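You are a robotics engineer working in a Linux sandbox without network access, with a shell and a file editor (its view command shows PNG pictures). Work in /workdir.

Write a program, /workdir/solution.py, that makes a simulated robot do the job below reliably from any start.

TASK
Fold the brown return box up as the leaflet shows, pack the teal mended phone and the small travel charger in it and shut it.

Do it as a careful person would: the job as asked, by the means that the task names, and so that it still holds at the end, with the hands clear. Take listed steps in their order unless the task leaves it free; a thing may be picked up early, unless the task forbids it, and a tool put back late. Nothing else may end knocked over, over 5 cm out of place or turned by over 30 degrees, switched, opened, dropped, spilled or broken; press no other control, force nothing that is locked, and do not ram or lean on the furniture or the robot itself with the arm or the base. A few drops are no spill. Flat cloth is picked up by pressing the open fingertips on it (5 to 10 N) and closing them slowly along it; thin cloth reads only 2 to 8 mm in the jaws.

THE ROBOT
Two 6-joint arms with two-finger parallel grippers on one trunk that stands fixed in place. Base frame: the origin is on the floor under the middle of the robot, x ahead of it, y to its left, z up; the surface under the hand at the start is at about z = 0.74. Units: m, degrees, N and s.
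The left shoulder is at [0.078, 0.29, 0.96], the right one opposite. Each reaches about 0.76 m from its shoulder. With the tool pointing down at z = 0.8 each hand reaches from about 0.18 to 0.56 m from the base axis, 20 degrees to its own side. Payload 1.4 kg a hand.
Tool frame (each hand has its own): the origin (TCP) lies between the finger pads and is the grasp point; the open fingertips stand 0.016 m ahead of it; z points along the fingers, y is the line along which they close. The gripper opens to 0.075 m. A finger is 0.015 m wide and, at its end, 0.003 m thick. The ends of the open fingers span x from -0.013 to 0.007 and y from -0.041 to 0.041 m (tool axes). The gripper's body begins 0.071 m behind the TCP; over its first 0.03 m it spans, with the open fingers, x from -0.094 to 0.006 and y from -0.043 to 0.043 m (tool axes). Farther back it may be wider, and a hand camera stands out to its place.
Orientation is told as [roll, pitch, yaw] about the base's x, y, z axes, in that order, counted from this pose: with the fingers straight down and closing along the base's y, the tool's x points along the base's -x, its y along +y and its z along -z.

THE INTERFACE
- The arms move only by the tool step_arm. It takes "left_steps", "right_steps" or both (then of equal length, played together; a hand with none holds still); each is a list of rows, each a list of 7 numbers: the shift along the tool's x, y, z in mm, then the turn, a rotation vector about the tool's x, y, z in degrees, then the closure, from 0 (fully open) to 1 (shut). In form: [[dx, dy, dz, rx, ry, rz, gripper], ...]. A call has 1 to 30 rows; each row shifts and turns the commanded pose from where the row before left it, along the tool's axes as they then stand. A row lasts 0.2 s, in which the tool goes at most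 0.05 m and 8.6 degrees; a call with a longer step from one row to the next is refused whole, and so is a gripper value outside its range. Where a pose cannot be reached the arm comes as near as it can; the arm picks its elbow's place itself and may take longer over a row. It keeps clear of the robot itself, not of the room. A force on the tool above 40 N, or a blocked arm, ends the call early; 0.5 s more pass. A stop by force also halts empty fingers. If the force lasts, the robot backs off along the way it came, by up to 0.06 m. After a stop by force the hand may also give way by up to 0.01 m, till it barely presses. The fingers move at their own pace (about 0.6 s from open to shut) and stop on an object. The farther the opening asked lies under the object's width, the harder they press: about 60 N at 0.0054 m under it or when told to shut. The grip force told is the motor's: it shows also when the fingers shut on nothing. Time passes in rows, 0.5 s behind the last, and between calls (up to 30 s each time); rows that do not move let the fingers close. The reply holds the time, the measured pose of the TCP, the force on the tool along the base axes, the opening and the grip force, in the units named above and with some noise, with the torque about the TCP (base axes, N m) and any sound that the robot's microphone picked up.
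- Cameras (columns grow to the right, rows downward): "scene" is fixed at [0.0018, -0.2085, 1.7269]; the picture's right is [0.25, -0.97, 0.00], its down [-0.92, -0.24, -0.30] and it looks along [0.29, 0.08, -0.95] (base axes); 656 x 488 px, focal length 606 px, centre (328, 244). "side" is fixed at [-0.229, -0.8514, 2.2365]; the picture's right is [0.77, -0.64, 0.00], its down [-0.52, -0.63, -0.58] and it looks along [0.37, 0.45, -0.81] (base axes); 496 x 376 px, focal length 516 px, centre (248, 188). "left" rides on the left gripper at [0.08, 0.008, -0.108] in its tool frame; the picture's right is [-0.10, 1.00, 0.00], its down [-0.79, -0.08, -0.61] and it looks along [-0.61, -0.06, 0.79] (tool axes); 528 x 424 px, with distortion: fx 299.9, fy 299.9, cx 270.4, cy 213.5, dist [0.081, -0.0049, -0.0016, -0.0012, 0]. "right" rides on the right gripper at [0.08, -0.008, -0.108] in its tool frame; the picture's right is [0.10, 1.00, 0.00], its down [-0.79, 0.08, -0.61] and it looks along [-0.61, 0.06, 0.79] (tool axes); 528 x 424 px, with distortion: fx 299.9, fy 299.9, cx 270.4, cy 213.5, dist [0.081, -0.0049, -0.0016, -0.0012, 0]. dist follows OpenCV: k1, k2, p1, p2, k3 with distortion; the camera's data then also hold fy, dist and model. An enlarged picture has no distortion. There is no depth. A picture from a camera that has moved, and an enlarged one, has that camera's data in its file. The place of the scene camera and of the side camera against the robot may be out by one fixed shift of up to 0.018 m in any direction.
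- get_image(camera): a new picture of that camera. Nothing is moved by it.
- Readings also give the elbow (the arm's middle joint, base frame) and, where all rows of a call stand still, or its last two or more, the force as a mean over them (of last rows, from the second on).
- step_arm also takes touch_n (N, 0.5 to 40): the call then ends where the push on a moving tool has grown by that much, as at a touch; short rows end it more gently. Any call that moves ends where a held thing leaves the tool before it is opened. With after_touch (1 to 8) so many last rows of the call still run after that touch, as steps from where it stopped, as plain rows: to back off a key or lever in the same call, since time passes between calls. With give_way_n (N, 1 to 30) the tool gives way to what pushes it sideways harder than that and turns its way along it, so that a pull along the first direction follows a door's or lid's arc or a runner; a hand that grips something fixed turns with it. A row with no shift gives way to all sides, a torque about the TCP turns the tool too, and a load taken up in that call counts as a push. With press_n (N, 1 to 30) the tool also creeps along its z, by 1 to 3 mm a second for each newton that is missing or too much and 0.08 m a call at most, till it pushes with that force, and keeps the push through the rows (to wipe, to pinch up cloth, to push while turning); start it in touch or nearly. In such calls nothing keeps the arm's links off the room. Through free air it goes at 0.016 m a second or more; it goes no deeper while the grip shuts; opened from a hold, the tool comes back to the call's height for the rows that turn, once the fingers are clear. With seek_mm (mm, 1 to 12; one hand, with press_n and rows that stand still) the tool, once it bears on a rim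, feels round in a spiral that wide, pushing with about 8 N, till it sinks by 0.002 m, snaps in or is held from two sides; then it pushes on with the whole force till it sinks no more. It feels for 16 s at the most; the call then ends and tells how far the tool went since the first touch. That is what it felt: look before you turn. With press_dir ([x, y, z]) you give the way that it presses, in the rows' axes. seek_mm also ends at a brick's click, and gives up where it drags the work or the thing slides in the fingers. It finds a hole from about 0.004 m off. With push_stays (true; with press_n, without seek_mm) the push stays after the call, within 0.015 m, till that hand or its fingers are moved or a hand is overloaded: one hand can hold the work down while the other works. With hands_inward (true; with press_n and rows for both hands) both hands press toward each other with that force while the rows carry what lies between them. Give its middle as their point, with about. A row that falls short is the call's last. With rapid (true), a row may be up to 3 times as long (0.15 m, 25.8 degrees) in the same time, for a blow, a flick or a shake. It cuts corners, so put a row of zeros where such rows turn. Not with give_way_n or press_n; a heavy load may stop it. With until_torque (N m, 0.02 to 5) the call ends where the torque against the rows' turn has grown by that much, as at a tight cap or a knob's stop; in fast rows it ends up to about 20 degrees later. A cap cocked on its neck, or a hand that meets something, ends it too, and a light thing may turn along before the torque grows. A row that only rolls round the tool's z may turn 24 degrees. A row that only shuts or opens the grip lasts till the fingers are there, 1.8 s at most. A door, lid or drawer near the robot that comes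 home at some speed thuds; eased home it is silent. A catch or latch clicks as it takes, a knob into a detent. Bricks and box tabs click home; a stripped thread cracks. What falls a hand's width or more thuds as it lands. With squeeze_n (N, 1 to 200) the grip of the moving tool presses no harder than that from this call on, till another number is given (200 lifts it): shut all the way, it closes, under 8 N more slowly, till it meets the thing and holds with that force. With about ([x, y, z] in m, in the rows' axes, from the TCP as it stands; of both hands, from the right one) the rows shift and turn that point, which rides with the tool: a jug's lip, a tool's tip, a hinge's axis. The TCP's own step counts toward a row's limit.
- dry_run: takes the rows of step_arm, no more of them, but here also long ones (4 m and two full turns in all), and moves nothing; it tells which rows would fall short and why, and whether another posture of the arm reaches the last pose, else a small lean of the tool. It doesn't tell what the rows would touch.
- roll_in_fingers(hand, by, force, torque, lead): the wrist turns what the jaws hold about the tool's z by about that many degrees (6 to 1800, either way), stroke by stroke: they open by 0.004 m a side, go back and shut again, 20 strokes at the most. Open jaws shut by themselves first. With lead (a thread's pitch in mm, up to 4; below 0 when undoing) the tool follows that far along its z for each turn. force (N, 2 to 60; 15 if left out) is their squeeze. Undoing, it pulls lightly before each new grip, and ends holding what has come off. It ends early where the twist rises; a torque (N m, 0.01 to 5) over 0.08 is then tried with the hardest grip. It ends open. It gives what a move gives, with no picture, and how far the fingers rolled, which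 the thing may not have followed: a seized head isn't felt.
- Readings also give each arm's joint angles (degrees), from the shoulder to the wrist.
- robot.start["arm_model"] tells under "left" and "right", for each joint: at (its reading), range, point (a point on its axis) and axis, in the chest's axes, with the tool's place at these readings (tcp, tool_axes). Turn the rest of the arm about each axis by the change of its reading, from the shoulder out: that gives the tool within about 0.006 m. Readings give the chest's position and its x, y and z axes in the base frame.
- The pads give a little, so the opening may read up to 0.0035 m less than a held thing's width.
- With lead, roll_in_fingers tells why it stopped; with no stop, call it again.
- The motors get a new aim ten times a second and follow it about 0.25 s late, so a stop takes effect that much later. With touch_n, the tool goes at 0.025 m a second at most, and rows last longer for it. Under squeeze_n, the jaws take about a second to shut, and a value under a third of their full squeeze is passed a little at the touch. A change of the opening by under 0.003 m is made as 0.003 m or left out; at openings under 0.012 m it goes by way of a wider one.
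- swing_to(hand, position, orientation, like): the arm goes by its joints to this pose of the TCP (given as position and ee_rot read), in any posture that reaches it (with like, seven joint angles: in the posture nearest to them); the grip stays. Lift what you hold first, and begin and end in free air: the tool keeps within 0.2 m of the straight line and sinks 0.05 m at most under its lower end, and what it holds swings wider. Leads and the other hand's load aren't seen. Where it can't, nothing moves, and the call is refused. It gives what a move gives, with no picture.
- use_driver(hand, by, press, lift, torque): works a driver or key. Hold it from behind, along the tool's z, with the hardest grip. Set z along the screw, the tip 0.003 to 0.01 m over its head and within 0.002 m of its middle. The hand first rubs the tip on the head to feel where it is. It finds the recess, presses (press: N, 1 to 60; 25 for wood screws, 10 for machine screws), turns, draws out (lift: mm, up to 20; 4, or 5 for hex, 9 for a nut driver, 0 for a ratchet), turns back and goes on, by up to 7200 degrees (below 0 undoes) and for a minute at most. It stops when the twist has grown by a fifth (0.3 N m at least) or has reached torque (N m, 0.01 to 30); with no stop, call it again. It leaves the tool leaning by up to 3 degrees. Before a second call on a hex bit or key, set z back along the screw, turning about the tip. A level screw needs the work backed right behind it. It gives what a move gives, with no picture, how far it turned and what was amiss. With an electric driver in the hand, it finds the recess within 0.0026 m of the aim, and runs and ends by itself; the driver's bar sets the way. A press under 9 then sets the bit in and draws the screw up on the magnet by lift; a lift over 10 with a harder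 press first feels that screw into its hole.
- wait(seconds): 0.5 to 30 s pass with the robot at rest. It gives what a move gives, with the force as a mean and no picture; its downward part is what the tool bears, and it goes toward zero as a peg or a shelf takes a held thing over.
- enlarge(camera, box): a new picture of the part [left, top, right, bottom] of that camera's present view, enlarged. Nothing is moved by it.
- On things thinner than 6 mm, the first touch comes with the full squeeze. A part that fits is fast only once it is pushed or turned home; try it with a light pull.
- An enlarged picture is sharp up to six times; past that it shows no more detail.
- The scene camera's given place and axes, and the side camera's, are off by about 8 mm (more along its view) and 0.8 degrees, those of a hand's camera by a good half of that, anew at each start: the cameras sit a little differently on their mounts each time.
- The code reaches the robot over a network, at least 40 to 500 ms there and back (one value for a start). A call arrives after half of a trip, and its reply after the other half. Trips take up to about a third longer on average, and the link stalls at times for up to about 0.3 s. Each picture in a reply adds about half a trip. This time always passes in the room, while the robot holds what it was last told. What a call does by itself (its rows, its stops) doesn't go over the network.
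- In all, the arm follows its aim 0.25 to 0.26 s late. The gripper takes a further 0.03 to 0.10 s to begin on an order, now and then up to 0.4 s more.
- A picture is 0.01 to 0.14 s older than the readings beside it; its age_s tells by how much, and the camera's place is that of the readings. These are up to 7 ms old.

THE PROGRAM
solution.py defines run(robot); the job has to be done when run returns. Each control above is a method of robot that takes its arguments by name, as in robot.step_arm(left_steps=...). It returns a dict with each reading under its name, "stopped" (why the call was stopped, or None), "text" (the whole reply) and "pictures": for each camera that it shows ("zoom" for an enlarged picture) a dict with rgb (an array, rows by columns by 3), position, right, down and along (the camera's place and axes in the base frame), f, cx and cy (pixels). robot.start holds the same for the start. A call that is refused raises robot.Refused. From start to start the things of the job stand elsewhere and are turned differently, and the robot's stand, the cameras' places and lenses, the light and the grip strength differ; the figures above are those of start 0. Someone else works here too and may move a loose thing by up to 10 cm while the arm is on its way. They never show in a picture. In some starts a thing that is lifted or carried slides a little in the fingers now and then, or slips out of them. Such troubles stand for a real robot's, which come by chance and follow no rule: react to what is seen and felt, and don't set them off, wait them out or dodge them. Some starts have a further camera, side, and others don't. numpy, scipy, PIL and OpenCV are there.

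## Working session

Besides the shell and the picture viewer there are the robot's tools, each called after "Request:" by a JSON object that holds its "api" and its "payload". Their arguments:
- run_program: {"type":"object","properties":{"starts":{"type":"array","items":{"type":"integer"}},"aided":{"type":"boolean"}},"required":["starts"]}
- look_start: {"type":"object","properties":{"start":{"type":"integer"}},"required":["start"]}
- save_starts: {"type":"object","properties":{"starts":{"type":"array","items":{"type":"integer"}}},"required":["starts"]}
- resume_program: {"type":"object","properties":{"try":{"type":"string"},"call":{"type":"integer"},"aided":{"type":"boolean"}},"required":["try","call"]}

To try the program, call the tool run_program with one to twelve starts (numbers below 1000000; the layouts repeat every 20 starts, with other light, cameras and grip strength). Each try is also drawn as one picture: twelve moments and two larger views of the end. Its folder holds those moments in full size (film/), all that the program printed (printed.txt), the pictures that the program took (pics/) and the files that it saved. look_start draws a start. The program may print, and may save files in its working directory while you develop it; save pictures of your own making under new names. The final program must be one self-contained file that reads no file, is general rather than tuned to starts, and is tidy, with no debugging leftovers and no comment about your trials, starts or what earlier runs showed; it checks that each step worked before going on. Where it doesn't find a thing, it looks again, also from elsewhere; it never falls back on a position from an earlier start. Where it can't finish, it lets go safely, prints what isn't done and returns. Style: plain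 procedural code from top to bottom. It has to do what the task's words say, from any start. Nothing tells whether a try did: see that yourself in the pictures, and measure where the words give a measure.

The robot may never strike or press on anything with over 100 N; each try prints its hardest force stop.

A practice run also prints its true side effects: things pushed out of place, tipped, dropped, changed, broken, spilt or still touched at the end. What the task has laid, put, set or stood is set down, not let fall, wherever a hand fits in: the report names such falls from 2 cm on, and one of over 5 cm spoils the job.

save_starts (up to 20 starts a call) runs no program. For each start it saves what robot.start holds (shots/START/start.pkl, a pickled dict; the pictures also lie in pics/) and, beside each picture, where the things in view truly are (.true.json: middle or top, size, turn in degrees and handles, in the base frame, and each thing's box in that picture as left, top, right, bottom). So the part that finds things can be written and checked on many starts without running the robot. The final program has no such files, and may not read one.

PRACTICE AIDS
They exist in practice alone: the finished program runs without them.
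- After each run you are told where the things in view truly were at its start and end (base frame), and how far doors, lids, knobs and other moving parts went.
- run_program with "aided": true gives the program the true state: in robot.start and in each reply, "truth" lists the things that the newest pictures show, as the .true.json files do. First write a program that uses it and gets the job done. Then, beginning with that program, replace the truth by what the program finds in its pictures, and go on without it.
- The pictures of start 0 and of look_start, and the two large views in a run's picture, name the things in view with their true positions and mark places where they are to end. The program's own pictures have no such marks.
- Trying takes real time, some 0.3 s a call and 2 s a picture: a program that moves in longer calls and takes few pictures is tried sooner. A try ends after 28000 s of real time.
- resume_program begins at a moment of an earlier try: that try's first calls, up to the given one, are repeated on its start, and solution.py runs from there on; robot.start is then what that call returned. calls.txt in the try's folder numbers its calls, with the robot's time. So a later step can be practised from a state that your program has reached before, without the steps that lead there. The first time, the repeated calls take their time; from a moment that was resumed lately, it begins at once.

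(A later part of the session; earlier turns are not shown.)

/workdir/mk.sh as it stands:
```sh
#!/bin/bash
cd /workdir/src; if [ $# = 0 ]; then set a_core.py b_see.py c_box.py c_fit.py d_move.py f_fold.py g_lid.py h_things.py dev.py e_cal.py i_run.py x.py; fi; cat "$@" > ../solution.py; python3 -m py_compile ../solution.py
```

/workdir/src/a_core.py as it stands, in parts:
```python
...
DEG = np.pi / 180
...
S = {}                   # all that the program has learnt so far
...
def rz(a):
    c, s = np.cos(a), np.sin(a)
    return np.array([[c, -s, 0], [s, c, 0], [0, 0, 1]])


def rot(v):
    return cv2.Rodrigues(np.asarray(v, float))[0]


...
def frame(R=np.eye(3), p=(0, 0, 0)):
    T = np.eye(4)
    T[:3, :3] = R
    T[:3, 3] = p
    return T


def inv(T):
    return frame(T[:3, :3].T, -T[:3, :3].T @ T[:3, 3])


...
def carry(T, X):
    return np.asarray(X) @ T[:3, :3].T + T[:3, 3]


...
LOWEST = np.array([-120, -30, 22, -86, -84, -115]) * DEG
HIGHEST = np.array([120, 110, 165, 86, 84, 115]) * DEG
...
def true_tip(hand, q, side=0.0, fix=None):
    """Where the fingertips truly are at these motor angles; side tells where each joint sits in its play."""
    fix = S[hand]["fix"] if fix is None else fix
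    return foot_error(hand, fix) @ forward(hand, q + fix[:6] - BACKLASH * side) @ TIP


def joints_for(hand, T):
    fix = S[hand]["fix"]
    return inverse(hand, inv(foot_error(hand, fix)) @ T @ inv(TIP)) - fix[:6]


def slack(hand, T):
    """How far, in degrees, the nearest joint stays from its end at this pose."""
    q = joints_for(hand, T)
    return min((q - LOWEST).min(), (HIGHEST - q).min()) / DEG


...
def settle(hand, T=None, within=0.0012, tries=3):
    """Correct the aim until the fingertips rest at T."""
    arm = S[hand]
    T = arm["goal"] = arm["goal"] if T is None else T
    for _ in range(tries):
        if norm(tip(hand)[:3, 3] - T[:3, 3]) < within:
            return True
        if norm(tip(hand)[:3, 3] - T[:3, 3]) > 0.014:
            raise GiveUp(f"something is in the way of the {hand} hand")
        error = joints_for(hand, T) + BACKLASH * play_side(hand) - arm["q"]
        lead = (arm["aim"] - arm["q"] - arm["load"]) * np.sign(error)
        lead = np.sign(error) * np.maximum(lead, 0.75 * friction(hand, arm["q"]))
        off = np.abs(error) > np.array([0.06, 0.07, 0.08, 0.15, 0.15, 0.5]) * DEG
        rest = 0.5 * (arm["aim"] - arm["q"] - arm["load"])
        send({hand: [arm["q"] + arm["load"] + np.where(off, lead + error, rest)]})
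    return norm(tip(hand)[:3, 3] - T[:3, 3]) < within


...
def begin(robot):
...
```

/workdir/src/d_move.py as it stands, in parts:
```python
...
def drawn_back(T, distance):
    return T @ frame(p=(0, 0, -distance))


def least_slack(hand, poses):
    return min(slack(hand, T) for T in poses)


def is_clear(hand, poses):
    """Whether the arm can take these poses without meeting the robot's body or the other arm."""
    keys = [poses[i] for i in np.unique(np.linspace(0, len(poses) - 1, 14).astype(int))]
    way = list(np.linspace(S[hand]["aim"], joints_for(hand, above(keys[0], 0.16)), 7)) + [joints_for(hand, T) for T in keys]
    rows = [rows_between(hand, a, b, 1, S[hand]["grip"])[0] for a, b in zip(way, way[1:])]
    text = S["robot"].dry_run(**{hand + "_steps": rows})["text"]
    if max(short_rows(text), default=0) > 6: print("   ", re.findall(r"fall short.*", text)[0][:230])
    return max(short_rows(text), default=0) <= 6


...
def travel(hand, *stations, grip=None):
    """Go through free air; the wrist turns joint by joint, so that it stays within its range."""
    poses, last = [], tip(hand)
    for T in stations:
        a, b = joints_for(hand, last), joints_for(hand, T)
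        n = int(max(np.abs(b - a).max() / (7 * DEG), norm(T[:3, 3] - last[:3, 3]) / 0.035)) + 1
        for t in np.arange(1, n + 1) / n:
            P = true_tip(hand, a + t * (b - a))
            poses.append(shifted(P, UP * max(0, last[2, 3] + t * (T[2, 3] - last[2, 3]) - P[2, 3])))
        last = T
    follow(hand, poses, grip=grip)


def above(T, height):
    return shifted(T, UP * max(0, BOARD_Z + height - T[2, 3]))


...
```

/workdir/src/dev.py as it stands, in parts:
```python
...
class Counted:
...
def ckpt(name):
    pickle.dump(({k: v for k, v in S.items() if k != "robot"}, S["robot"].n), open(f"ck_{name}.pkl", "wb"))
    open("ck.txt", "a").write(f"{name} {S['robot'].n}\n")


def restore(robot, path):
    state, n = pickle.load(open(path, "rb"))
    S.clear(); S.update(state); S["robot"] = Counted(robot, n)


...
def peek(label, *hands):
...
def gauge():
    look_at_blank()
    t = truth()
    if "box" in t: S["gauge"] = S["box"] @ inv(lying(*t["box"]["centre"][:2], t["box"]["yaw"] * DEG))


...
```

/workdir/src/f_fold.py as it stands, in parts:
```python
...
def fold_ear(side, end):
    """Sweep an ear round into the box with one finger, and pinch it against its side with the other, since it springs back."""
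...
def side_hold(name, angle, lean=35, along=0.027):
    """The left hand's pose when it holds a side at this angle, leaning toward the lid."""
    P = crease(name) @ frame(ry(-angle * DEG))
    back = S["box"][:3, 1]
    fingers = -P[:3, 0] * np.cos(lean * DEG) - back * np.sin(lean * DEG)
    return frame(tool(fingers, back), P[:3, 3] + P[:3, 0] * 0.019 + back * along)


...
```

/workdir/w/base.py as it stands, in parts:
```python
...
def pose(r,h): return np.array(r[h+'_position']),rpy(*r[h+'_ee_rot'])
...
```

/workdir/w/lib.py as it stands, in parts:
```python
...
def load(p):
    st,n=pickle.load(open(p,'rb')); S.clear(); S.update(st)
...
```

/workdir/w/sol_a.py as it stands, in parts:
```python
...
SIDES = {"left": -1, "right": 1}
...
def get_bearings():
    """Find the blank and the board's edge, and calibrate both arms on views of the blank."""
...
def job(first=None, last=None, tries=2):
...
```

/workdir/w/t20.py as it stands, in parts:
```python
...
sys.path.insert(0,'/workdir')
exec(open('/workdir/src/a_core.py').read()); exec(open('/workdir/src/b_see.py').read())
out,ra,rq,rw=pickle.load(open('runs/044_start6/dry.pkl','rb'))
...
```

```bash
cd /workdir && cat src/c_fit.py && cat w/lib.py w/mont.py
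```

```text
# ---------------------------------------------------------------- seeing the box as it is folded

def mirrored(half):
    return half + [(-u, v) for u, v in half[::-1]]


PANELS = {"base": mirrored([(81.5, -61.6), (81.5, 61.6)]), "front": mirrored([(83.3, -100.7), (83.3, -61.6)]),
          "top": mirrored([(79, -107.7), (79, -100.7)]), "inner": mirrored([(60.5, -148.3), (75.8, -145.3), (78.7, -107.7)]),
          "back": mirrored([(82, 61.6), (82, 100.5)]), "lid": mirrored([(78.3, 100.5), (78.3, 213.6)]),
          "flap": mirrored([(72.3, 213.6), (60.5, 245.3)])}
for side, s in SIDES.items():
    for part, shape in {"side": [(81.5, -59), (121, -59), (121, 59), (81.5, 59)],
                        "front ear": [(84.8, -109.3), (109.3, -109.3), (119, -89.5), (119, -58.1), (84.8, -58.1)],
                        "back ear": [(85, 58.1), (119, 58.1), (119, 85), (109, 105), (85, 105)],
                        "wing": [(77, 107), (88.3, 111.3), (99, 123), (108.4, 141), (108.4, 195.5), (77, 208.5)]}.items():
        PANELS[f"{side} {part}"] = [(s * u, v) for u, v in shape[::s]]
CORNERS = np.array([shape + shape[-1:] * (6 - len(shape)) for shape in PANELS.values()]) / 1000
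SLABS = np.concatenate([np.pad(CORNERS, ((0, 0), (0, 0), (0, 1)), constant_values=z) for z in (-CARD / 2, CARD / 2)], 1)
OUTWARD = (np.roll(CORNERS, -1, 1) - CORNERS)[..., ::-1] * (1, -1)
HINGES = {name: (flat_crease(name), inv(flat_crease(name))) for name in CREASES}


def ribbon_samples():
    """Points on the cut edges that show the card's flutes, with their normals and their panels' numbers."""
    samples = [(i, point, normal) for i, name in enumerate(PANELS) if " " in name
               for point, normal in zip(*edge_samples(np.array(PANELS[name]) / 1000, 0.003, 0.015)) if normal[0] * np.sign(point[0]) > 0.8]
    owners, points, normals = map(np.array, zip(*samples))
    return owners, np.c_[points, 0 * owners], np.c_[normals, 0 * owners]


RIBBON_PANELS, RIBBON_POINTS, RIBBON_NORMALS = ribbon_samples()


def panel_moves(state):
    moves = {"base": lying(state["x"] / 1000, state["y"] / 1000, state["yaw"] * DEG)}
    for name, (parent, _, _) in CREASES.items():
        moves[name] = moves[parent] @ HINGES[name][0] @ frame(ry(-state[name] * DEG)) @ HINGES[name][1]
    return np.array([moves[name] for name in PANELS])


def slab_corners(moves):
    return SLABS @ moves[:, :3, :3].transpose(0, 2, 1) + moves[:, None, :3, 3]


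def silhouette(picture, moves):
    mask = np.zeros(picture["rgb"].shape[:2], np.uint8)
    for spots in np.int32(np.clip(project(picture, slab_corners(moves)), -4000, 4000) * 16):
        cv2.fillConvexPoly(mask, cv2.convexHull(spots), 1, shift=4)
    return mask


def ribbons(picture, moves):
    """Where the cut edges fall in the picture, and how squarely each shows; 0 where a panel hides it."""
    R, eye = moves[:, :3, :3], picture["pose"][:3, 3]
    X = np.einsum("nij,nj->ni", R[RIBBON_PANELS], RIBBON_POINTS) + moves[RIBBON_PANELS, :3, 3]
    facing = np.einsum("nij,nj->ni", R[RIBBON_PANELS], RIBBON_NORMALS) @ unit(eye - X[0])
    start, end = (X - moves[:, None, :3, 3]) @ R, (eye - moves[:, None, :3, 3]) @ R
    share = start[..., 2:] / (start[..., 2:] - end[..., 2:])
    hits = (start + share * (end - start))[..., :2]
    inside = (hits @ OUTWARD.transpose(0, 2, 1) <= (CORNERS * OUTWARD).sum(2)[:, None]).all(2)
    covered = (inside & (share[..., 0] > 1e-4) & (share[..., 0] < 1)).any(0)
    return project(picture, X), np.clip(1.6 * facing - 0.4, 0, 1) * ~covered


def read_card(picture):
    """Add to a picture its grain (mm per pixel), and how much each pixel looks like card and like a cut edge."""
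    grain = 1000 * norm(picture["pose"][:3, 3] - S["box"][:3, 3]) / picture["f"]
    warm = warmth(picture)
    grey = np.percentile(warm[~picture["hidden"]], 25)
    brown = np.percentile(warm[~picture["hidden"]], 97)
    card = np.clip((warm - (grey + 0.6 * (brown - grey))) / (0.15 * (brown - grey)), -1, 1)
    body = np.zeros(card.shape, np.uint8)
    for shape in BODY if "hand" not in picture else ():
        cv2.fillConvexPoly(body, cv2.convexHull(np.int32(np.clip(project(picture, shape), -9000, 9000))), 1)
    card = np.where((body > 0) & (card < 0), 0.3 * card, card) * ~picture["hidden"]
    light = cv2.GaussianBlur(np.log(picture["rgb"][..., 0].astype(np.float32) + 8), (0, 0), 0.55 / grain)
    slope_x, slope_y = (cv2.Sobel(light, -1, *order, scale=1 / (8 * grain)) for order in ((1, 0), (0, 1)))
    a, b, c = (cv2.GaussianBlur(part, (0, 0), 1.3 / grain) for part in (slope_x ** 2, slope_x * slope_y, slope_y ** 2))
    flutes = np.sqrt(np.maximum((a + c) / 2 - np.hypot((a - c) / 2, b), 0))
    flutes *= cv2.dilate(np.uint8(card > 0), np.ones((int(6 / grain) | 1,) * 2, np.uint8))
    flutes = np.minimum(flutes / max(np.percentile(flutes[flutes > 0], 98.5), 0.04), 1.3)
    picture.update(grain=grain, card=np.float32(card), flutes=np.float32(flutes), unsure=picture["hidden"] | (body > 0))
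    return picture


def agreement(pictures, state):
    """How well the box in this state explains the pictures, in square millimetres."""
    moves, total = panel_moves(state), 0.0
    for picture in pictures:
        mask = silhouette(picture, moves)
        spots, facing = ribbons(picture, moves)
        total += cv2.mean(picture["card"], mask)[0] * cv2.countNonZero(mask) * picture["grain"] ** 2
        total += 24 * facing @ np.nan_to_num(sample(picture["flutes"], spots[None])[0] - 0.25)
    return total


def shift_roughly(picture, state, turns):
    """The best place for the box's silhouette anywhere in the picture, turned by one of these angles."""
    step = max(1, round(3 / picture["grain"]))
    card = cv2.blur(picture["card"], (step, step))[::step, ::step]
    size = [2 * n for n in card.shape]
    spectrum, best = np.fft.rfft2(card, size), (-np.inf,)
    for turn in turns:
        mask = silhouette(picture, panel_moves({**state, "yaw": state["yaw"] + turn}))[::step, ::step]
        scores = np.fft.irfft2(spectrum * np.fft.rfft2(mask, size).conj(), size)
        best = max(best, (scores.max(), turn, np.unravel_index(scores.argmax(), size)))
    shift = step * ((np.array(best[2]) + card.shape) % size - card.shape)[::-1]
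    middle = np.array([state["x"], state["y"], 1000 * BOARD_Z + 15]) / 1000
    slopes = project(picture, middle + np.eye(3)[:2] / 1000) - project(picture, middle)
    dx, dy = np.linalg.solve(slopes.T, shift)
    return {**state, "x": state["x"] + dx, "y": state["y"] + dy, "yaw": state["yaw"] + best[1]}


def fit_state(pictures, state, groups):
    """Search each group of creases through all their angles, and polish the pose and all angles in smaller and smaller steps."""
    expected = dict(state)
    searched = {name for group in groups for name in group}
    free = [name for name in CREASES if name in searched or state[name] > 15 and name not in S["caught"]]

    def merit(state):
        return agreement(pictures, state) - sum(min(abs(state[name] - expected[name]), 20) * (1.5 if name in searched else 3) for name in free)

    def polish(state, steps):
        best = merit(state)
        for step in steps:
            for name in ["x", "y", "yaw"] + free:
                for sense in (1, -1):
                    while True:
                        trial = {**state, name: state[name] + sense * step * {"x": 1, "y": 1, "yaw": 0.5}.get(name, 2)}
                        score = merit(trial)
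                        if score <= best or name in CREASES and not 0 <= trial[name] < 125:
                            break
                        state, best = trial, score
        return state

    state = polish(state, (2, 1))
    for group in groups:
        grid = itertools.product(range(0, 116, 3 * len(group) + len(group) // 3 * 5), repeat=len(group))
        state = max([state] + [{**state, **dict(zip(group, angles))} for angles in grid], key=merit)
    return polish(state, (2, 1, 1, 0.5, 0.5, 0.25))


def outline_match(picture, state):
    """The share of the box's outline that has card just inside and none just outside, and the share that is in view."""
    mask = silhouette(picture, panel_moves(state))
    inside, outside = (cv2.distanceTransform(m, cv2.DIST_L2, 3) * picture["grain"] for m in (mask, 1 - mask))
    rim, ring = (inside > 2.5) & (inside < 5), (outside > 2) & (outside < 4.5)
    seen = ~picture["unsure"]
    wrong = (rim & seen & (picture["card"] < 0)).sum() + (ring & seen & (picture["card"] > 0)).sum()
    return 1 - 2 * wrong / (((rim | ring) & seen).sum() + 1), ((rim | ring) & seen).sum() / ((rim | ring).sum() + 1)


def box_state():
    return {**S["angles"], "x": S["box"][0, 3] * 1000, "y": S["box"][1, 3] * 1000, "yaw": yaw_of(S["box"]) / DEG}
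import pickle,sys,numpy as np
for f in ("a_core","b_see","c_box","c_fit","d_move","f_fold","g_lid","h_things"): exec(open(f'/workdir/src/{f}.py').read())
np.set_printoptions(suppress=True, precision=1, linewidth=200)
def load(p):
    st,n=pickle.load(open(p,'rb')); S.clear(); S.update(st)
def seg(a,b,n=4): return np.array(a)+np.linspace(0,1,n)[:,None]*(np.array(b)-a)
NAMES=np.repeat(['fing','bar','body','cam','motor','link','fore'],4)
def balls(hand,q):
    sh,el,pi,wr,T=links(hand,q); T=T@TIP; A=rz(q[0])@ry(q[1]+q[2]+q[3])
    loc=np.vstack([seg([0,0,0.],[-.044,0,-.08]),seg([-.044,-.053,-.111],[-.044,.053,-.111]),seg([-.044,0,-.11],[-.044,0,-.18]),seg([0.,0,-.125],[.064,0,-.125])])
    return np.vstack([carry(T,loc),seg(wr,wr-A[:,0]*.082),seg(wr,pi),seg(pi,el)]),np.r_[np.linspace(.033,.059,4),np.repeat([.028,.03,.022,.029,.046,.04],4)]
def gap(ql,qr):
    a,r=balls('left',ql); b,s=balls('right',qr)
    d=np.linalg.norm(a[:,None]-b[None],axis=2)-r[:,None]-s[None]
    i,j=np.unravel_index(d.argmin(),d.shape)
    return round(d.min()*1000),f"{NAMES[i]}-{NAMES[j]}"
def cmd(hand,T,f=(0,0,0)):
    q=joints_for(hand,T); return q+give(hand,q,np.array(f,float))
import sys,cv2,numpy as np
def mont(files,out,cols=2,w=656,gain=1.0):
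    ims=[]
    for f in files:
        im=cv2.imread(f) if isinstance(f,str) else f
        h=int(w*0.78)
        s=min(w/im.shape[1],h/im.shape[0]); im=cv2.resize(im,None,fx=s,fy=s,interpolation=cv2.INTER_AREA if s<1 else cv2.INTER_CUBIC)
        if gain!=1: im=(255*(im/255.)**(1/gain)).astype(np.uint8)
        c=np.zeros((h,w,3),np.uint8); c[:im.shape[0],:im.shape[1]]=im[:h,:w]
        if isinstance(f,str): cv2.putText(c,f.split('/')[-1][:-4],(4,16),0,.55,(0,255,255),1,cv2.LINE_AA)
        ims.append(c)
    while len(ims)%cols: ims.append(0*ims[0])
    cv2.imwrite(out,np.vstack([np.hstack(ims[i:i+cols]) for i in range(0,len(ims),cols)]))
if __name__=='__main__':
    mont(sys.argv[4:],'/workdir/w/m.png',int(sys.argv[1]),int(sys.argv[2]),float(sys.argv[3]))
```

```bash
cd /workdir && for s in 0 1 6; do echo "== $s"; cat runs/093_start$s/printed.txt | cut -c1-260; cat runs/093_start$s/ck.txt | tr '\n' ';'; done
```

```text
== 0
cal 0.73 3.4 [(7, 3), (7, 6)] edge 0.199 -2
54 lay the blank by the board's edge: m100/80 at 427,120,80 err -1,-0,-0
STOP stopped in row 11 (right hand): the arm was blocked; the commanded pos [-0.8, -0.2, -0.5] [-0.2, -2.6, 3.6]
Could not first this time: stopped in row 11 (right hand): the arm was blocked; the commanded pose is now the measured one
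77 first: m99/80 at 427,119,80 err -1,0,1
113 first: m99/80 at 428,117,80 err 0,1,0 Rside 75(74)
130 move the box: m100/75 at 413,151,88 err -1,0,0
172 second: m99/73 at 415,158,89 err -1,-0,1 Lside 70
189 move the box: m97/82 at 377,132,0 err 0,0,1
    fall short: row 5, 6, 7 (row 5: joint 4 at its end (1 is at the shoulder); short by 0.008 m and 2.0 degrees; another posture of the arm reaches the last pose)
    fall short: row 7 (row 7: the arm would meet the robot's body; short by 0.008 m and 0.0 degrees; another posture of the arm reaches the last pose)
Could not ears this time: something is in the way of the left hand
290 ears: m99/81 at 378,135,-0 err 0,1,1 LfrE 80(84!) LbkE 94(93) Rside 45 RbkE 95(93)
Could not ears this time: something is in the way of the left hand
STOP stopped in row 2 (left hand): the held thing left the tool; the comman [3.2, -1.1, 0.8] [0.1, -1.0, 3.2]
317 ears: m98/82 at 378,135,-0 err -1,-0,1 Rside 34
NOT DONE: could not ears
cal 37;54 54;77 77;113 113;first 113;130 130;172 172;second 172;189 189;290 290;317 317;== 1
cal 0.74 2.6 [(7, 4), (7, 5)] edge 0.242 0
54 lay the blank by the board's edge: m99/100 at 374,159,-82 err -0,-0,-0
88 first: m100/100 at 381,153,-82 err -0,0,0 Lside 70(69)
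105 move the box: m100/100 at 379,199,-90 err 0,0,-0
149 second: m99/100 at 382,205,-91 err -1,-0,-0 Rside 70(71)
166 move the box: m99/100 at 387,171,-1 err 1,1,0
267 ears: m98/100 at 389,171,-1 err 0,-0,0 LfrE 80(82) LbkE 94(95) RfrE 78 RbkE 92(93)
    fall short: row 4, 5, 6, 7 (row 4: joint 4 at its end (1 is at the shoulder); short by 0.033 m and 8.0 degrees; another posture of the arm reaches the last pose)
    fall short: row 4, 5, 6, 7 (row 4: joint 4 at its end (1 is at the shoulder); short by 0.056 m and 13.0 degrees; another posture of the arm reaches the last pose)
Could not front this time: the left hand cannot reach its work
270 front: m100/100 at 389,171,-1 err 0,-0,1
NOT DONE: could not front
cal 37;54 54;88 88;first 88;105 105;149 149;second 149;166 166;267 267;ears 267;270 270;== 6
cal 0.59 2.2 [(7, 5), (7, 5)] edge 0.216 3
STOP stopped in row 11 (right hand): the arm was blocked; the commanded pos [0.4, -0.3, 0.9] [1.7, -0.9, 3.2]
Could not first this time: stopped in row 11 (right hand): the arm was blocked; the commanded pose is now the measured one
60 first: m98/100 at 413,147,-92 err -0,0,0
STOP stopped in row 12 (right hand): the arm was blocked; the commanded pos [-0.7, 0.3, -0.2] [1.1, -0.9, 3.9]
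Could not first this time: stopped in row 12 (right hand): the arm was blocked; the commanded pose is now the measured one
83 first: m98/100 at 413,146,-92 err -1,0,0
NOT DONE: could not first
cal 37;60 60;83 83;
```

```bash
cd /workdir && sed -n '268,282p' runs/093_start0/calls.txt | cut -c1-300; ls runs/093_start0 | head -50; cat w/off.py
```

```text
268 461.7 s step_arm
269 463.1 s step_arm
270 464.1 s step_arm
271 465.1 s step_arm
272 468.5 s step_arm
273 470.1 s step_arm
274 470.4 s dry_run
275 471.4 s step_arm
276 475.7 s step_arm
277 477.6 s step_arm
278 479.0 s step_arm
279 480.6 s step_arm
280 482.4 s step_arm
281 485.2 s step_arm
282 486.8 s step_arm
calls.txt
ck.txt
ck_113.pkl
ck_130.pkl
ck_172.pkl
ck_189.pkl
ck_290.pkl
ck_317.pkl
ck_54.pkl
ck_77.pkl
ck_cal.pkl
ck_first.pkl
ck_second.pkl
film
film.png
p_0054_0_lay_the_blan.pkl
p_0054_0_lay_the_blan.png
p_0077_0_first.pkl
p_0077_0_first.png
p_0113_0_first.pkl
p_0113_0_first.png
p_0130_0_move_the_box.pkl
p_0130_0_move_the_box.png
p_0172_0_second.pkl
p_0172_0_second.png
p_0189_0_move_the_box.pkl
p_0189_0_move_the_box.png
p_0290_0_ears.pkl
p_0290_0_ears.png
p_0317_0_ears.pkl
p_0317_0_ears.png
pics
printed.txt
solution.py
import json,pickle,sys,numpy as np,cv2
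for f in ("a_core","b_see","c_box","c_fit","d_move","f_fold","g_lid","h_things","e_cal"): exec(open(f'/workdir/src/{f}.py').read())
np.set_printoptions(suppress=True, precision=1, linewidth=200)
def pic(path):
    p=json.load(open(path+'.json')); p['rgb']=cv2.imread(path+'.png')[...,::-1].copy(); return p
class Fake:
    def __init__(s,n): s.start=pickle.load(open(f'/workdir/shots/{n%20}/start.pkl','rb'))
def handpic(path,hand):
    p=pic(path); T=camera_frame(p)@inv(S[hand]['mount'])@inv(TIP)
    S[hand]['q']=S[hand]['aim']=inverse(hand,T)
    p.update(hand=hand,q=S[hand]['q'],side=0*S[hand]['q'],width=.0749); p['pose']=hand_camera(hand,p['q'],p['side']); p['hidden']=robot_mask(p); return p
def parkall():
    for h in HANDS: S[h]['q']=S[h]['aim']=joints_for(h,park(h))
def scenepic(path):
    p=pic(path); p['pose']=camera_frame(p)@nudge(S.get('scene_fix',np.zeros(6))); p['hidden']=robot_mask(p); return p
def outline_on(p,T,im=None,c=(0,255,0)):
    im=p['rgb'][...,::-1].copy() if im is None else im
    cv2.polylines(im,[np.int32(project(p,carry(T,np.c_[OUTLINE,0*OUTLINE[:,0]]))*8)],True,c,1,cv2.LINE_AA,3); return im
```

```bash
cd /workdir && python3 - <<'E'
import re
p='src/a_core.py'; s=open(p).read()
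s=s.replace('''def slack(hand, T):''','''def joints_in_range(hand, T):
    """Joint angles for this pose; where the wrist would pass its end, the hand tilts and the fingertips keep their place."""
    for _ in range(12):
        q = joints_for(hand, T)
        kept = np.clip(q, LOWEST - DEG, HIGHEST + DEG)
        if np.abs(q - kept)[3:].max() < 0.2 * DEG:
            break
        T = frame(true_tip(hand, kept)[:3, :3], T[:3, 3])
    return kept


def slack(hand, T):''')
s=s.replace('''        q = joints_for(hand, T)
        arm["load"] = sum(''','''        q = joints_in_range(hand, T)
        arm["load"] = sum(''')
open(p,'w').write(s)
p='src/d_move.py'; s=open(p).read()
s=s.replace('''joints_for(hand, above(keys[0], 0.16)), 7))''','''joints_in_range(hand, above(keys[0], 0.16)), 7))''')
open(p,'w').write(s)
E
cat > w/t40.py <<'E'
exec(open('/workdir/w/lib.py').read())
load('/workdir/runs/093_start1/ck_ears.pkl')
for lean in (35,30):
    T=drawn_back(side_hold("right side",74,lean),0.04)
    for h in (0,0.09,0.16):
        A=above(T,h); q=joints_in_range("left",A)
        print(lean,h,joints_for("left",A)/DEG,q/DEG,(true_tip("left",q)-A)[:3,3]*1000)
E
python3 w/t40.py
cat > src/x.py <<'E'


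def run(robot):
    restore(robot, "/workdir/runs/093_start0/ck_189.pkl")
    S["peeks"] = ["front ear", "blocked"]
    job("ears", "ears", 1)
E
python3 - <<'E'
p='/workdir/src/a_core.py'; s=open(p).read()
s=s.replace('''> 0.014:
            raise''','''> 0.014:
            peek("blocked", hand)
            raise''')
open(p,'w').write(s)
E
./mk.sh
```

```text
35 0 [-0.9 59.9 56.1 77.5 36.8 88.5] [-0.9 59.9 56.1 77.5 36.8 88.5] [ 0. -0. -0.]
35 0.09 [-0.8 57.9 50.9 84.6 36.8 88.5] [-0.8 57.9 50.9 84.6 36.8 88.5] [-0. -0.  0.]
35 0.16 [ -0.8  60.2  30.7 102.7  36.8  88.5] [-0.8 36.3 71.  70.5 36.8 88.5] [-0. -0. -0.]
30 0 [-3.1 59.8 54.6 77.9 32.4 86.1] [-3.1 59.8 54.6 77.9 32.4 86.1] [ 0. -0. -0.]
30 0.09 [-3.1 58.2 49.2 84.9 32.4 86.1] [-3.1 58.2 49.2 84.9 32.4 86.1] [-0. -0. -0.]
30 0.16 [ -3.   62.3  25.2 104.8  32.4  86.1] [-3.  33.7 74.1 66.7 32.4 86.1] [-0. -0.  0.]
```

Request:
{"api": "resume_program", "payload": {"try": "093_start0", "call": 189, "aided": true}}

```text
start 0: the program ran to its end; ended at 503 s after 101 calls; force stops 0; side effects: none; picture: runs/097_start0/film.png
truly, at the start (base frame, m): brown return box middle [0.461, 0.104, 0.747], turned 41.0 degrees; teal mended phone middle [0.468, -0.189, 0.754], turned 89.0 degrees; brown return box inside top [0.46, 0.105, 0.749], turned 41.0 degrees; small travel charger middle [0.251, -0.179, 0.757], turned -36.0 degrees; brown return box left lid wing middle [0.287, 0.165, 0.747], turned to 0.0 degrees (shut 90.0, open 0.0); brown return box left back ear middle [0.332, 0.099, 0.747], turned to 0.0 degrees (shut 90.0, open 0.0); brown return box lid middle [0.358, 0.223, 0.747], turned to -0.0 degrees (shut 90.0, open 0.0); brown return box back wall middle [0.408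, 0.165, 0.747], turned to -0.0 degrees (shut 90.0, open 0.0); brown return box lid flap middle [0.311, 0.277, 0.747], turned to -0.0 degrees (shut 90.0, open 0.0); brown return box left side middle [0.384, 0.037, 0.747], turned to -0.0 degrees (shut 90.0, open 0.0); brown return box right lid wing middle [0.425, 0.284, 0.747], turned to 0.0 degrees (shut 90.0, open 0.0); brown return box right back ear middle [0.484, 0.23, 0.747], turned to 0.0 degrees (shut 90.0, open 0.0); brown return box left front ear middle [0.438, -0.025, 0.747], turned to -0.0 degrees (shut 90.0, open 0.0); brown return box right side middle [0.537, 0.17, 0.747], turned to 0.0 degrees (shut 90.0, open 0.0); brown return box front wall middle [0.514, 0.042, 0.747], turned to -0.0 degrees (shut 90.0, open 0.0); brown return box wall top middle [0.529, 0.025, 0.747], turned to 0.0 degrees (shut 90.0, open 0.0)
truly, at the end (base frame, m): brown return box middle [0.385, 0.131, 0.748], turned -1.0 degrees; teal mended phone middle [0.468, -0.189, 0.754], turned 89.0 degrees; brown return box inside top [0.385, 0.133, 0.749], turned -1.0 degrees; small travel charger middle [0.251, -0.179, 0.757], turned -36.0 degrees; brown return box left lid wing middle [0.296, 0.292, 0.746], turned to 0.0 degrees (shut 90.0, open 0.0); brown return box lid flap middle [0.388, 0.36, 0.745], turned to -0.0 degrees (shut 90.0, open 0.0); brown return box lid middle [0.387, 0.289, 0.746], turned to -0.2 degrees (shut 90.0, open 0.0); brown return box left back ear middle [0.318, 0.189, 0.774], turned to 93.1 degrees (shut 90.0, open 0.0); brown return box back wall middle [0.386, 0.213, 0.747], turned to -0.5 degrees (shut 90.0, open 0.0); brown return box right lid wing middle [0.478, 0.29, 0.747], turned to 1.3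 degrees (shut 90.0, open 0.0); brown return box left side middle [0.296, 0.132, 0.766], turned to 69.1 degrees (shut 90.0, open 0.0); brown return box right back ear middle [0.459, 0.188, 0.776], turned to 92.9 degrees (shut 90.0, open 0.0); brown return box left front ear middle [0.319, 0.072, 0.774], turned to 86.3 degrees (shut 90.0, open 0.0); leaflet middle [0.617, -0.301, 0.879], turned -93.0 degrees
truly, parts that move: brown return box left lid wing turns from 90 (shut) to 0 (open) degrees: 0 at the start, 0 to 0 on the way, 0 at the end; brown return box left back ear turns from 90 (shut) to 0 (open) degrees: 0 at the start, -0.1 to 168.8 on the way, 93.1 at the end; brown return box lid turns from 90 (shut) to 0 (open) degrees: -0 at the start, -0.2 to 0.6 on the way, -0.2 at the end; brown return box back wall turns from 90 (shut) to 0 (open) degrees: -0 at the start, -0.5 to 2.6 on the way, -0.5 at the end; brown return box lid flap turns from 90 (shut) to 0 (open) degrees: -0 at the start, -0 to -0 on the way, -0 at the end; brown return box left side turns from 90 (shut) to 0 (open) degrees: -0 at the start, -0 to 133.9 on the way, 69.1 at the end; brown return box right lid wing turns from 90 (shut) to 0 (open) degrees: 0 at the start, 0 to 1.4 on the way, 1.3 at the end; brown return box right back ear turns from 90 (shut) to 0 (open) degrees: 0 at the start, -2.7 to 168.6 on the way, 92.9 at the end
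    fall short: row 7 (row 7: the arm would meet the robot's body; short by 0.007 m and 0.0 degrees; another posture of the arm reaches the last pose)
left front ear start l[-130  -89    7] w14 Fz-1 r[  -3 -127   -4] w0 Fz23 box-0+2-1t0 | Lside 70, Rside 73 
left front ear peak l[-75 -32  23] w26 Fz1 box+1+2-1t0 | LfrE 155, Lside 84, Rside 73 
blocked l[109 -82  14] w14 Fz3 box+1+2-1t0 | LfrE 86, Lside 69, RfrE -6, Rside 44 
Could not ears this time: something is in the way of the left hand
290 ears: m98/81 at 377,134,-0 err -0,1,1 LfrE 83(86) LbkE 94(93) Rside 58 RbkE 94(93)
NOT DONE: could not ears
```

```bash
cd /workdir && ls runs/097_start0/*.png; python3 w/mont.py 2 600 1.2 runs/097_start0/p_*blocked.png runs/097_start0/p_*start.png
```

```text
runs/097_start0/film.png
runs/097_start0/p_0290_0_ears.png
runs/097_start0/p_254_left_front_ear_start.png
runs/097_start0/p_270_left_front_ear_peak.png
runs/097_start0/p_277_blocked.png
```

View /workdir/w/m.png

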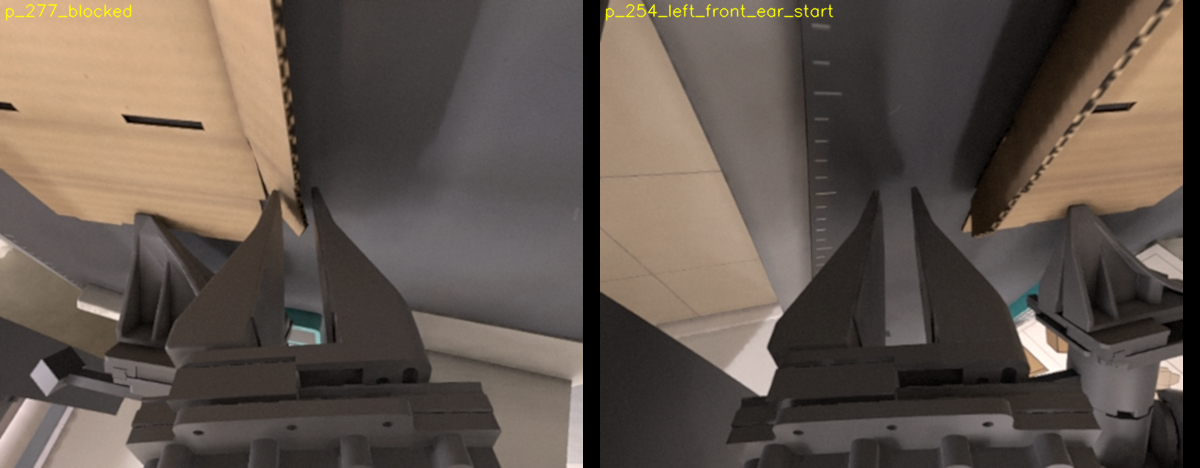

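```bash
cd /workdir && cat > w/t41.py <<'E'
exec(open('/workdir/w/lib.py').read())
load('/workdir/runs/093_start0/ck_189.pkl')
def inb(p): return carry(inv(S["box"]),p)*1000
class Stop(Exception): pass
def best_of(hand,plans,enough=6):
    for p in plans:
        T=p[0]; print(round(least_slack(hand,p),1), inb(T[:3,3]), inb(p[1][:3,3]), "fingers",S["box"][:3,:3].T@T[:3,2]*100, "hover slack",round(slack(hand,above(T,0.075)),1), (joints_for(hand,T)/DEG))
    raise Stop
print(S["angles"])
for side in SIDES:
    try: fold_ear(side,"front")
    except Stop: print()
E
python3 w/t41.py; sed -n '272,280p' runs/097_start0/calls.txt
```

```text
{'front': 0.0, 'top': 0.0, 'inner': 0.0, 'back': 0.0, 'lid': 0.0, 'flap': 0.0, 'left side': 69.0, 'left front ear': 0.0, 'left back ear': 0.0, 'left wing': 0.0, 'right side': 74.0, 'right front ear': 0.0, 'right back ear': 0.0, 'right wing': 0.0}
21.8 [-126.1  -87.3    7.9] [-113.5  -91.2    7.9] fingers [ 29.  -34.2 -89.4] hover slack 27.1 [-61.4  16.4 143.2  -9.3  -3.   34.3]
22.7 [-129.3  -88.3    7.4] [-116.7  -92.2    7.4] fingers [ 29.  -34.2 -89.4] hover slack 28.2 [-59.9  16.3 142.3  -8.4  -2.3  20.7]
26.1 [-128.4  -86.7    8.2] [-115.8  -90.6    8.2] fingers [ 16.3 -34.2 -92.5] hover slack 31.7 [-57.2  17.  138.9  -1.5   5.   35.5]
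27.3 [-131.3  -87.8    7.8] [-118.7  -91.6    7.8] fingers [ 16.3 -34.2 -92.5] hover slack 32.9 [-55.7  17.5 137.7  -0.8   5.6  21.8]
31.1 [-130.3  -86.1    8.7] [-117.7  -90.     8.7] fingers [  3.3 -34.2 -93.9] hover slack 36.7 [-53.1  19.1 133.9   6.2  12.5  37.1]
32.4 [-132.9  -87.3    8.3] [-120.3  -91.1    8.3] fingers [  3.3 -34.2 -93.9] hover slack 38.0 [-51.8  20.1 132.6   6.9  12.9  23.5]
36.7 [-131.9  -85.6    9.2] [-119.4  -89.5    9.2] fingers [ -9.8 -34.2 -93.5] hover slack 42.1 [-49.5  22.4 128.3  14.1  19.5  39.2]
38.2 [-134.2  -86.8    8.9] [-121.6  -90.7    8.9] fingers [ -9.8 -34.2 -93.5] hover slack 43.5 [-48.2  23.8 126.8  14.6  19.7  25.6]

-8.7 [124.2 -87.7  10.3] [111.2 -91.6  10.3] fingers [-29.  -34.2 -89.4] hover slack -8.7 [-25.5  84.6  13.3  86.4  27.6  64.8]
-8.7 [120.  -86.8  10.8] [107.1 -90.7  10.8] fingers [-29.  -34.2 -89.4] hover slack -8.7 [-25.   85.   13.3  86.2  27.5  50.3]
10.2 [126.5 -87.1  10.8] [113.6 -90.9  10.8] fingers [-16.3 -34.2 -92.5] hover slack -8.7 [-26.5  74.2  32.2  70.2  24.2  63.4]
0.8 [122.3 -86.2  11.3] [109.4 -90.1  11.3] fingers [-16.3 -34.2 -92.5] hover slack -8.7 [-26.   79.1  22.8  74.9  24.1  49. ]
35.3 [128.6 -86.5  11.4] [115.7 -90.3  11.4] fingers [ -3.3 -34.2 -93.9] hover slack 24.2 [-27.7  61.2  57.3  50.6  20.5  62.4]
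31.8 [124.6 -85.6  11.7] [111.7 -89.5  11.7] fingers [ -3.3 -34.2 -93.9] hover slack 22.2 [-27.   63.   53.8  52.4  20.5  48. ]
50.1 [130.4 -85.9  12. ] [117.5 -89.8  12. ] fingers [  9.8 -34.2 -93.5] hover slack 39.9 [-28.9  53.3  72.9  35.5  16.5  61.8]
48.2 [126.7 -85.   12.3] [113.8 -88.9  12.3] fingers [  9.8 -34.2 -93.5] hover slack 38.3 [-28.3  54.6  70.2  37.1  16.7  47.5]

272 469.6 s step_arm
273 470.0 s dry_run
274 471.0 s step_arm
275 475.3 s step_arm
276 477.3 s step_arm
277 477.6 s get_image
278 479.0 s step_arm
279 480.6 s step_arm
280 482.2 s step_arm
```

```bash
cd /workdir && python3 - <<'E'
import re
p='src/a_core.py'; s=open(p).read()
a=s.index('def joints_in_range'); b=s.index('def slack(')
s=s[:a]+'''def joints_in_range(hand, T):
    """Joint angles for this pose; where the arm is too short or the wrist too bent, the hand tilts about its fingertips."""
    q = joints_for(hand, T)
    axis = rz(q[0])[:, 1]
    for tilt in np.arange(0.5, 40, 0.5):
        if q[2] > LOWEST[2] - DEG and q[3] < HIGHEST[3] + DEG:
            break
        q = joints_for(hand, frame(rot(-axis * tilt * DEG) @ T[:3, :3], T[:3, 3]))
    return np.clip(q, LOWEST - DEG, HIGHEST + DEG)


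'''+s[b:]
s=s.replace('''    """How far, in degrees, the nearest joint stays from its end at this pose."""
    q = joints_for(hand, T)
    return min((q - LOWEST).min(), (HIGHEST - q).min()) / DEG''','''    """How far, in degrees, the nearest joint stays from its end at this pose; a nearly straight elbow counts for less."""
    q = joints_for(hand, T)
    return min(((q - LOWEST) * (1, 1, 0.4, 1, 1, 1)).min(), (HIGHEST - q).min()) / DEG''')
open(p,'w').write(s)
p='src/d_move.py'; s=open(p).read()
s=s.replace('''a, b = joints_for(hand, last), joints_for(hand, T)
        n = int(max(np.abs(b - a).max() / (7''','''a, b = joints_in_range(hand, last), joints_in_range(hand, T)
        n = int(max(np.abs(b - a).max() / (7''')
open(p,'w').write(s)
E
grep -n "slack(" src/*.py; python3 w/t40.py
```

```text
src/a_core.py:183:def slack(hand, T):
src/d_move.py:19:def least_slack(hand, poses):
src/d_move.py:20:    return min(slack(hand, T) for T in poses)
src/d_move.py:35:    rated = sorted(((min(least_slack(hand, poses), enough), poses) for poses in plans), key=lambda pair: -pair[0])
src/d_move.py:149:    T = max(views, key=lambda T: min(slack(hand, T), 8))
src/e_cal.py:39:        T = next((T for T in (viewpoint(hand, middle, R, distance) for R in turns) if slack(hand, T) > 3), None)
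src/f_fold.py:97:            slacks = np.minimum.accumulate([slack(hand, T) for T in poses])
src/f_fold.py:286:    while S["aside"] < 30 and slack("right", at_front((-53, 20), 0)) < 18:
35 0 [-0.9 59.9 56.1 77.5 36.8 88.5] [-0.9 59.9 56.1 77.5 36.8 88.5] [ 0. -0. -0.]
35 0.09 [-0.8 57.9 50.9 84.6 36.8 88.5] [-0.8 57.9 50.9 84.6 36.8 88.5] [-0. -0.  0.]
35 0.16 [ -0.8  60.2  30.7 102.7  36.8  88.5] [-0.9 47.1 53.3 86.1 36.7 88.5] [-0. -0. -0.]
30 0 [-3.1 59.8 54.6 77.9 32.4 86.1] [-3.1 59.8 54.6 77.9 32.4 86.1] [ 0. -0. -0.]
30 0.09 [-3.1 58.2 49.2 84.9 32.4 86.1] [-3.1 58.2 49.2 84.9 32.4 86.1] [-0. -0. -0.]
30 0.16 [ -3.   62.3  25.2 104.8  32.4  86.1] [-3.1 47.4 51.6 86.3 32.3 86. ] [-0. -0. -0.]
```

```bash
cd /workdir && python3 - <<'E'
p='src/a_core.py'; s=open(p).read()
s=s.replace('''at this pose; a nearly straight elbow counts for less."""''','''at this pose."""''').replace("min(((q - LOWEST) * (1, 1, 0.4, 1, 1, 1)).min(),","min((q - LOWEST).min(),")
open(p,'w').write(s)
E
cat > src/x.py <<'E'


def run(robot):
    begin(Counted(robot))
    get_bearings()
    gauge()
    ckpt("cal")
    S["peeks"] = ["blocked", "raised", "pushed", "capped", "sloped", "squeezed"]
    job()
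E
./mk.sh
```

```text
(no output)
```

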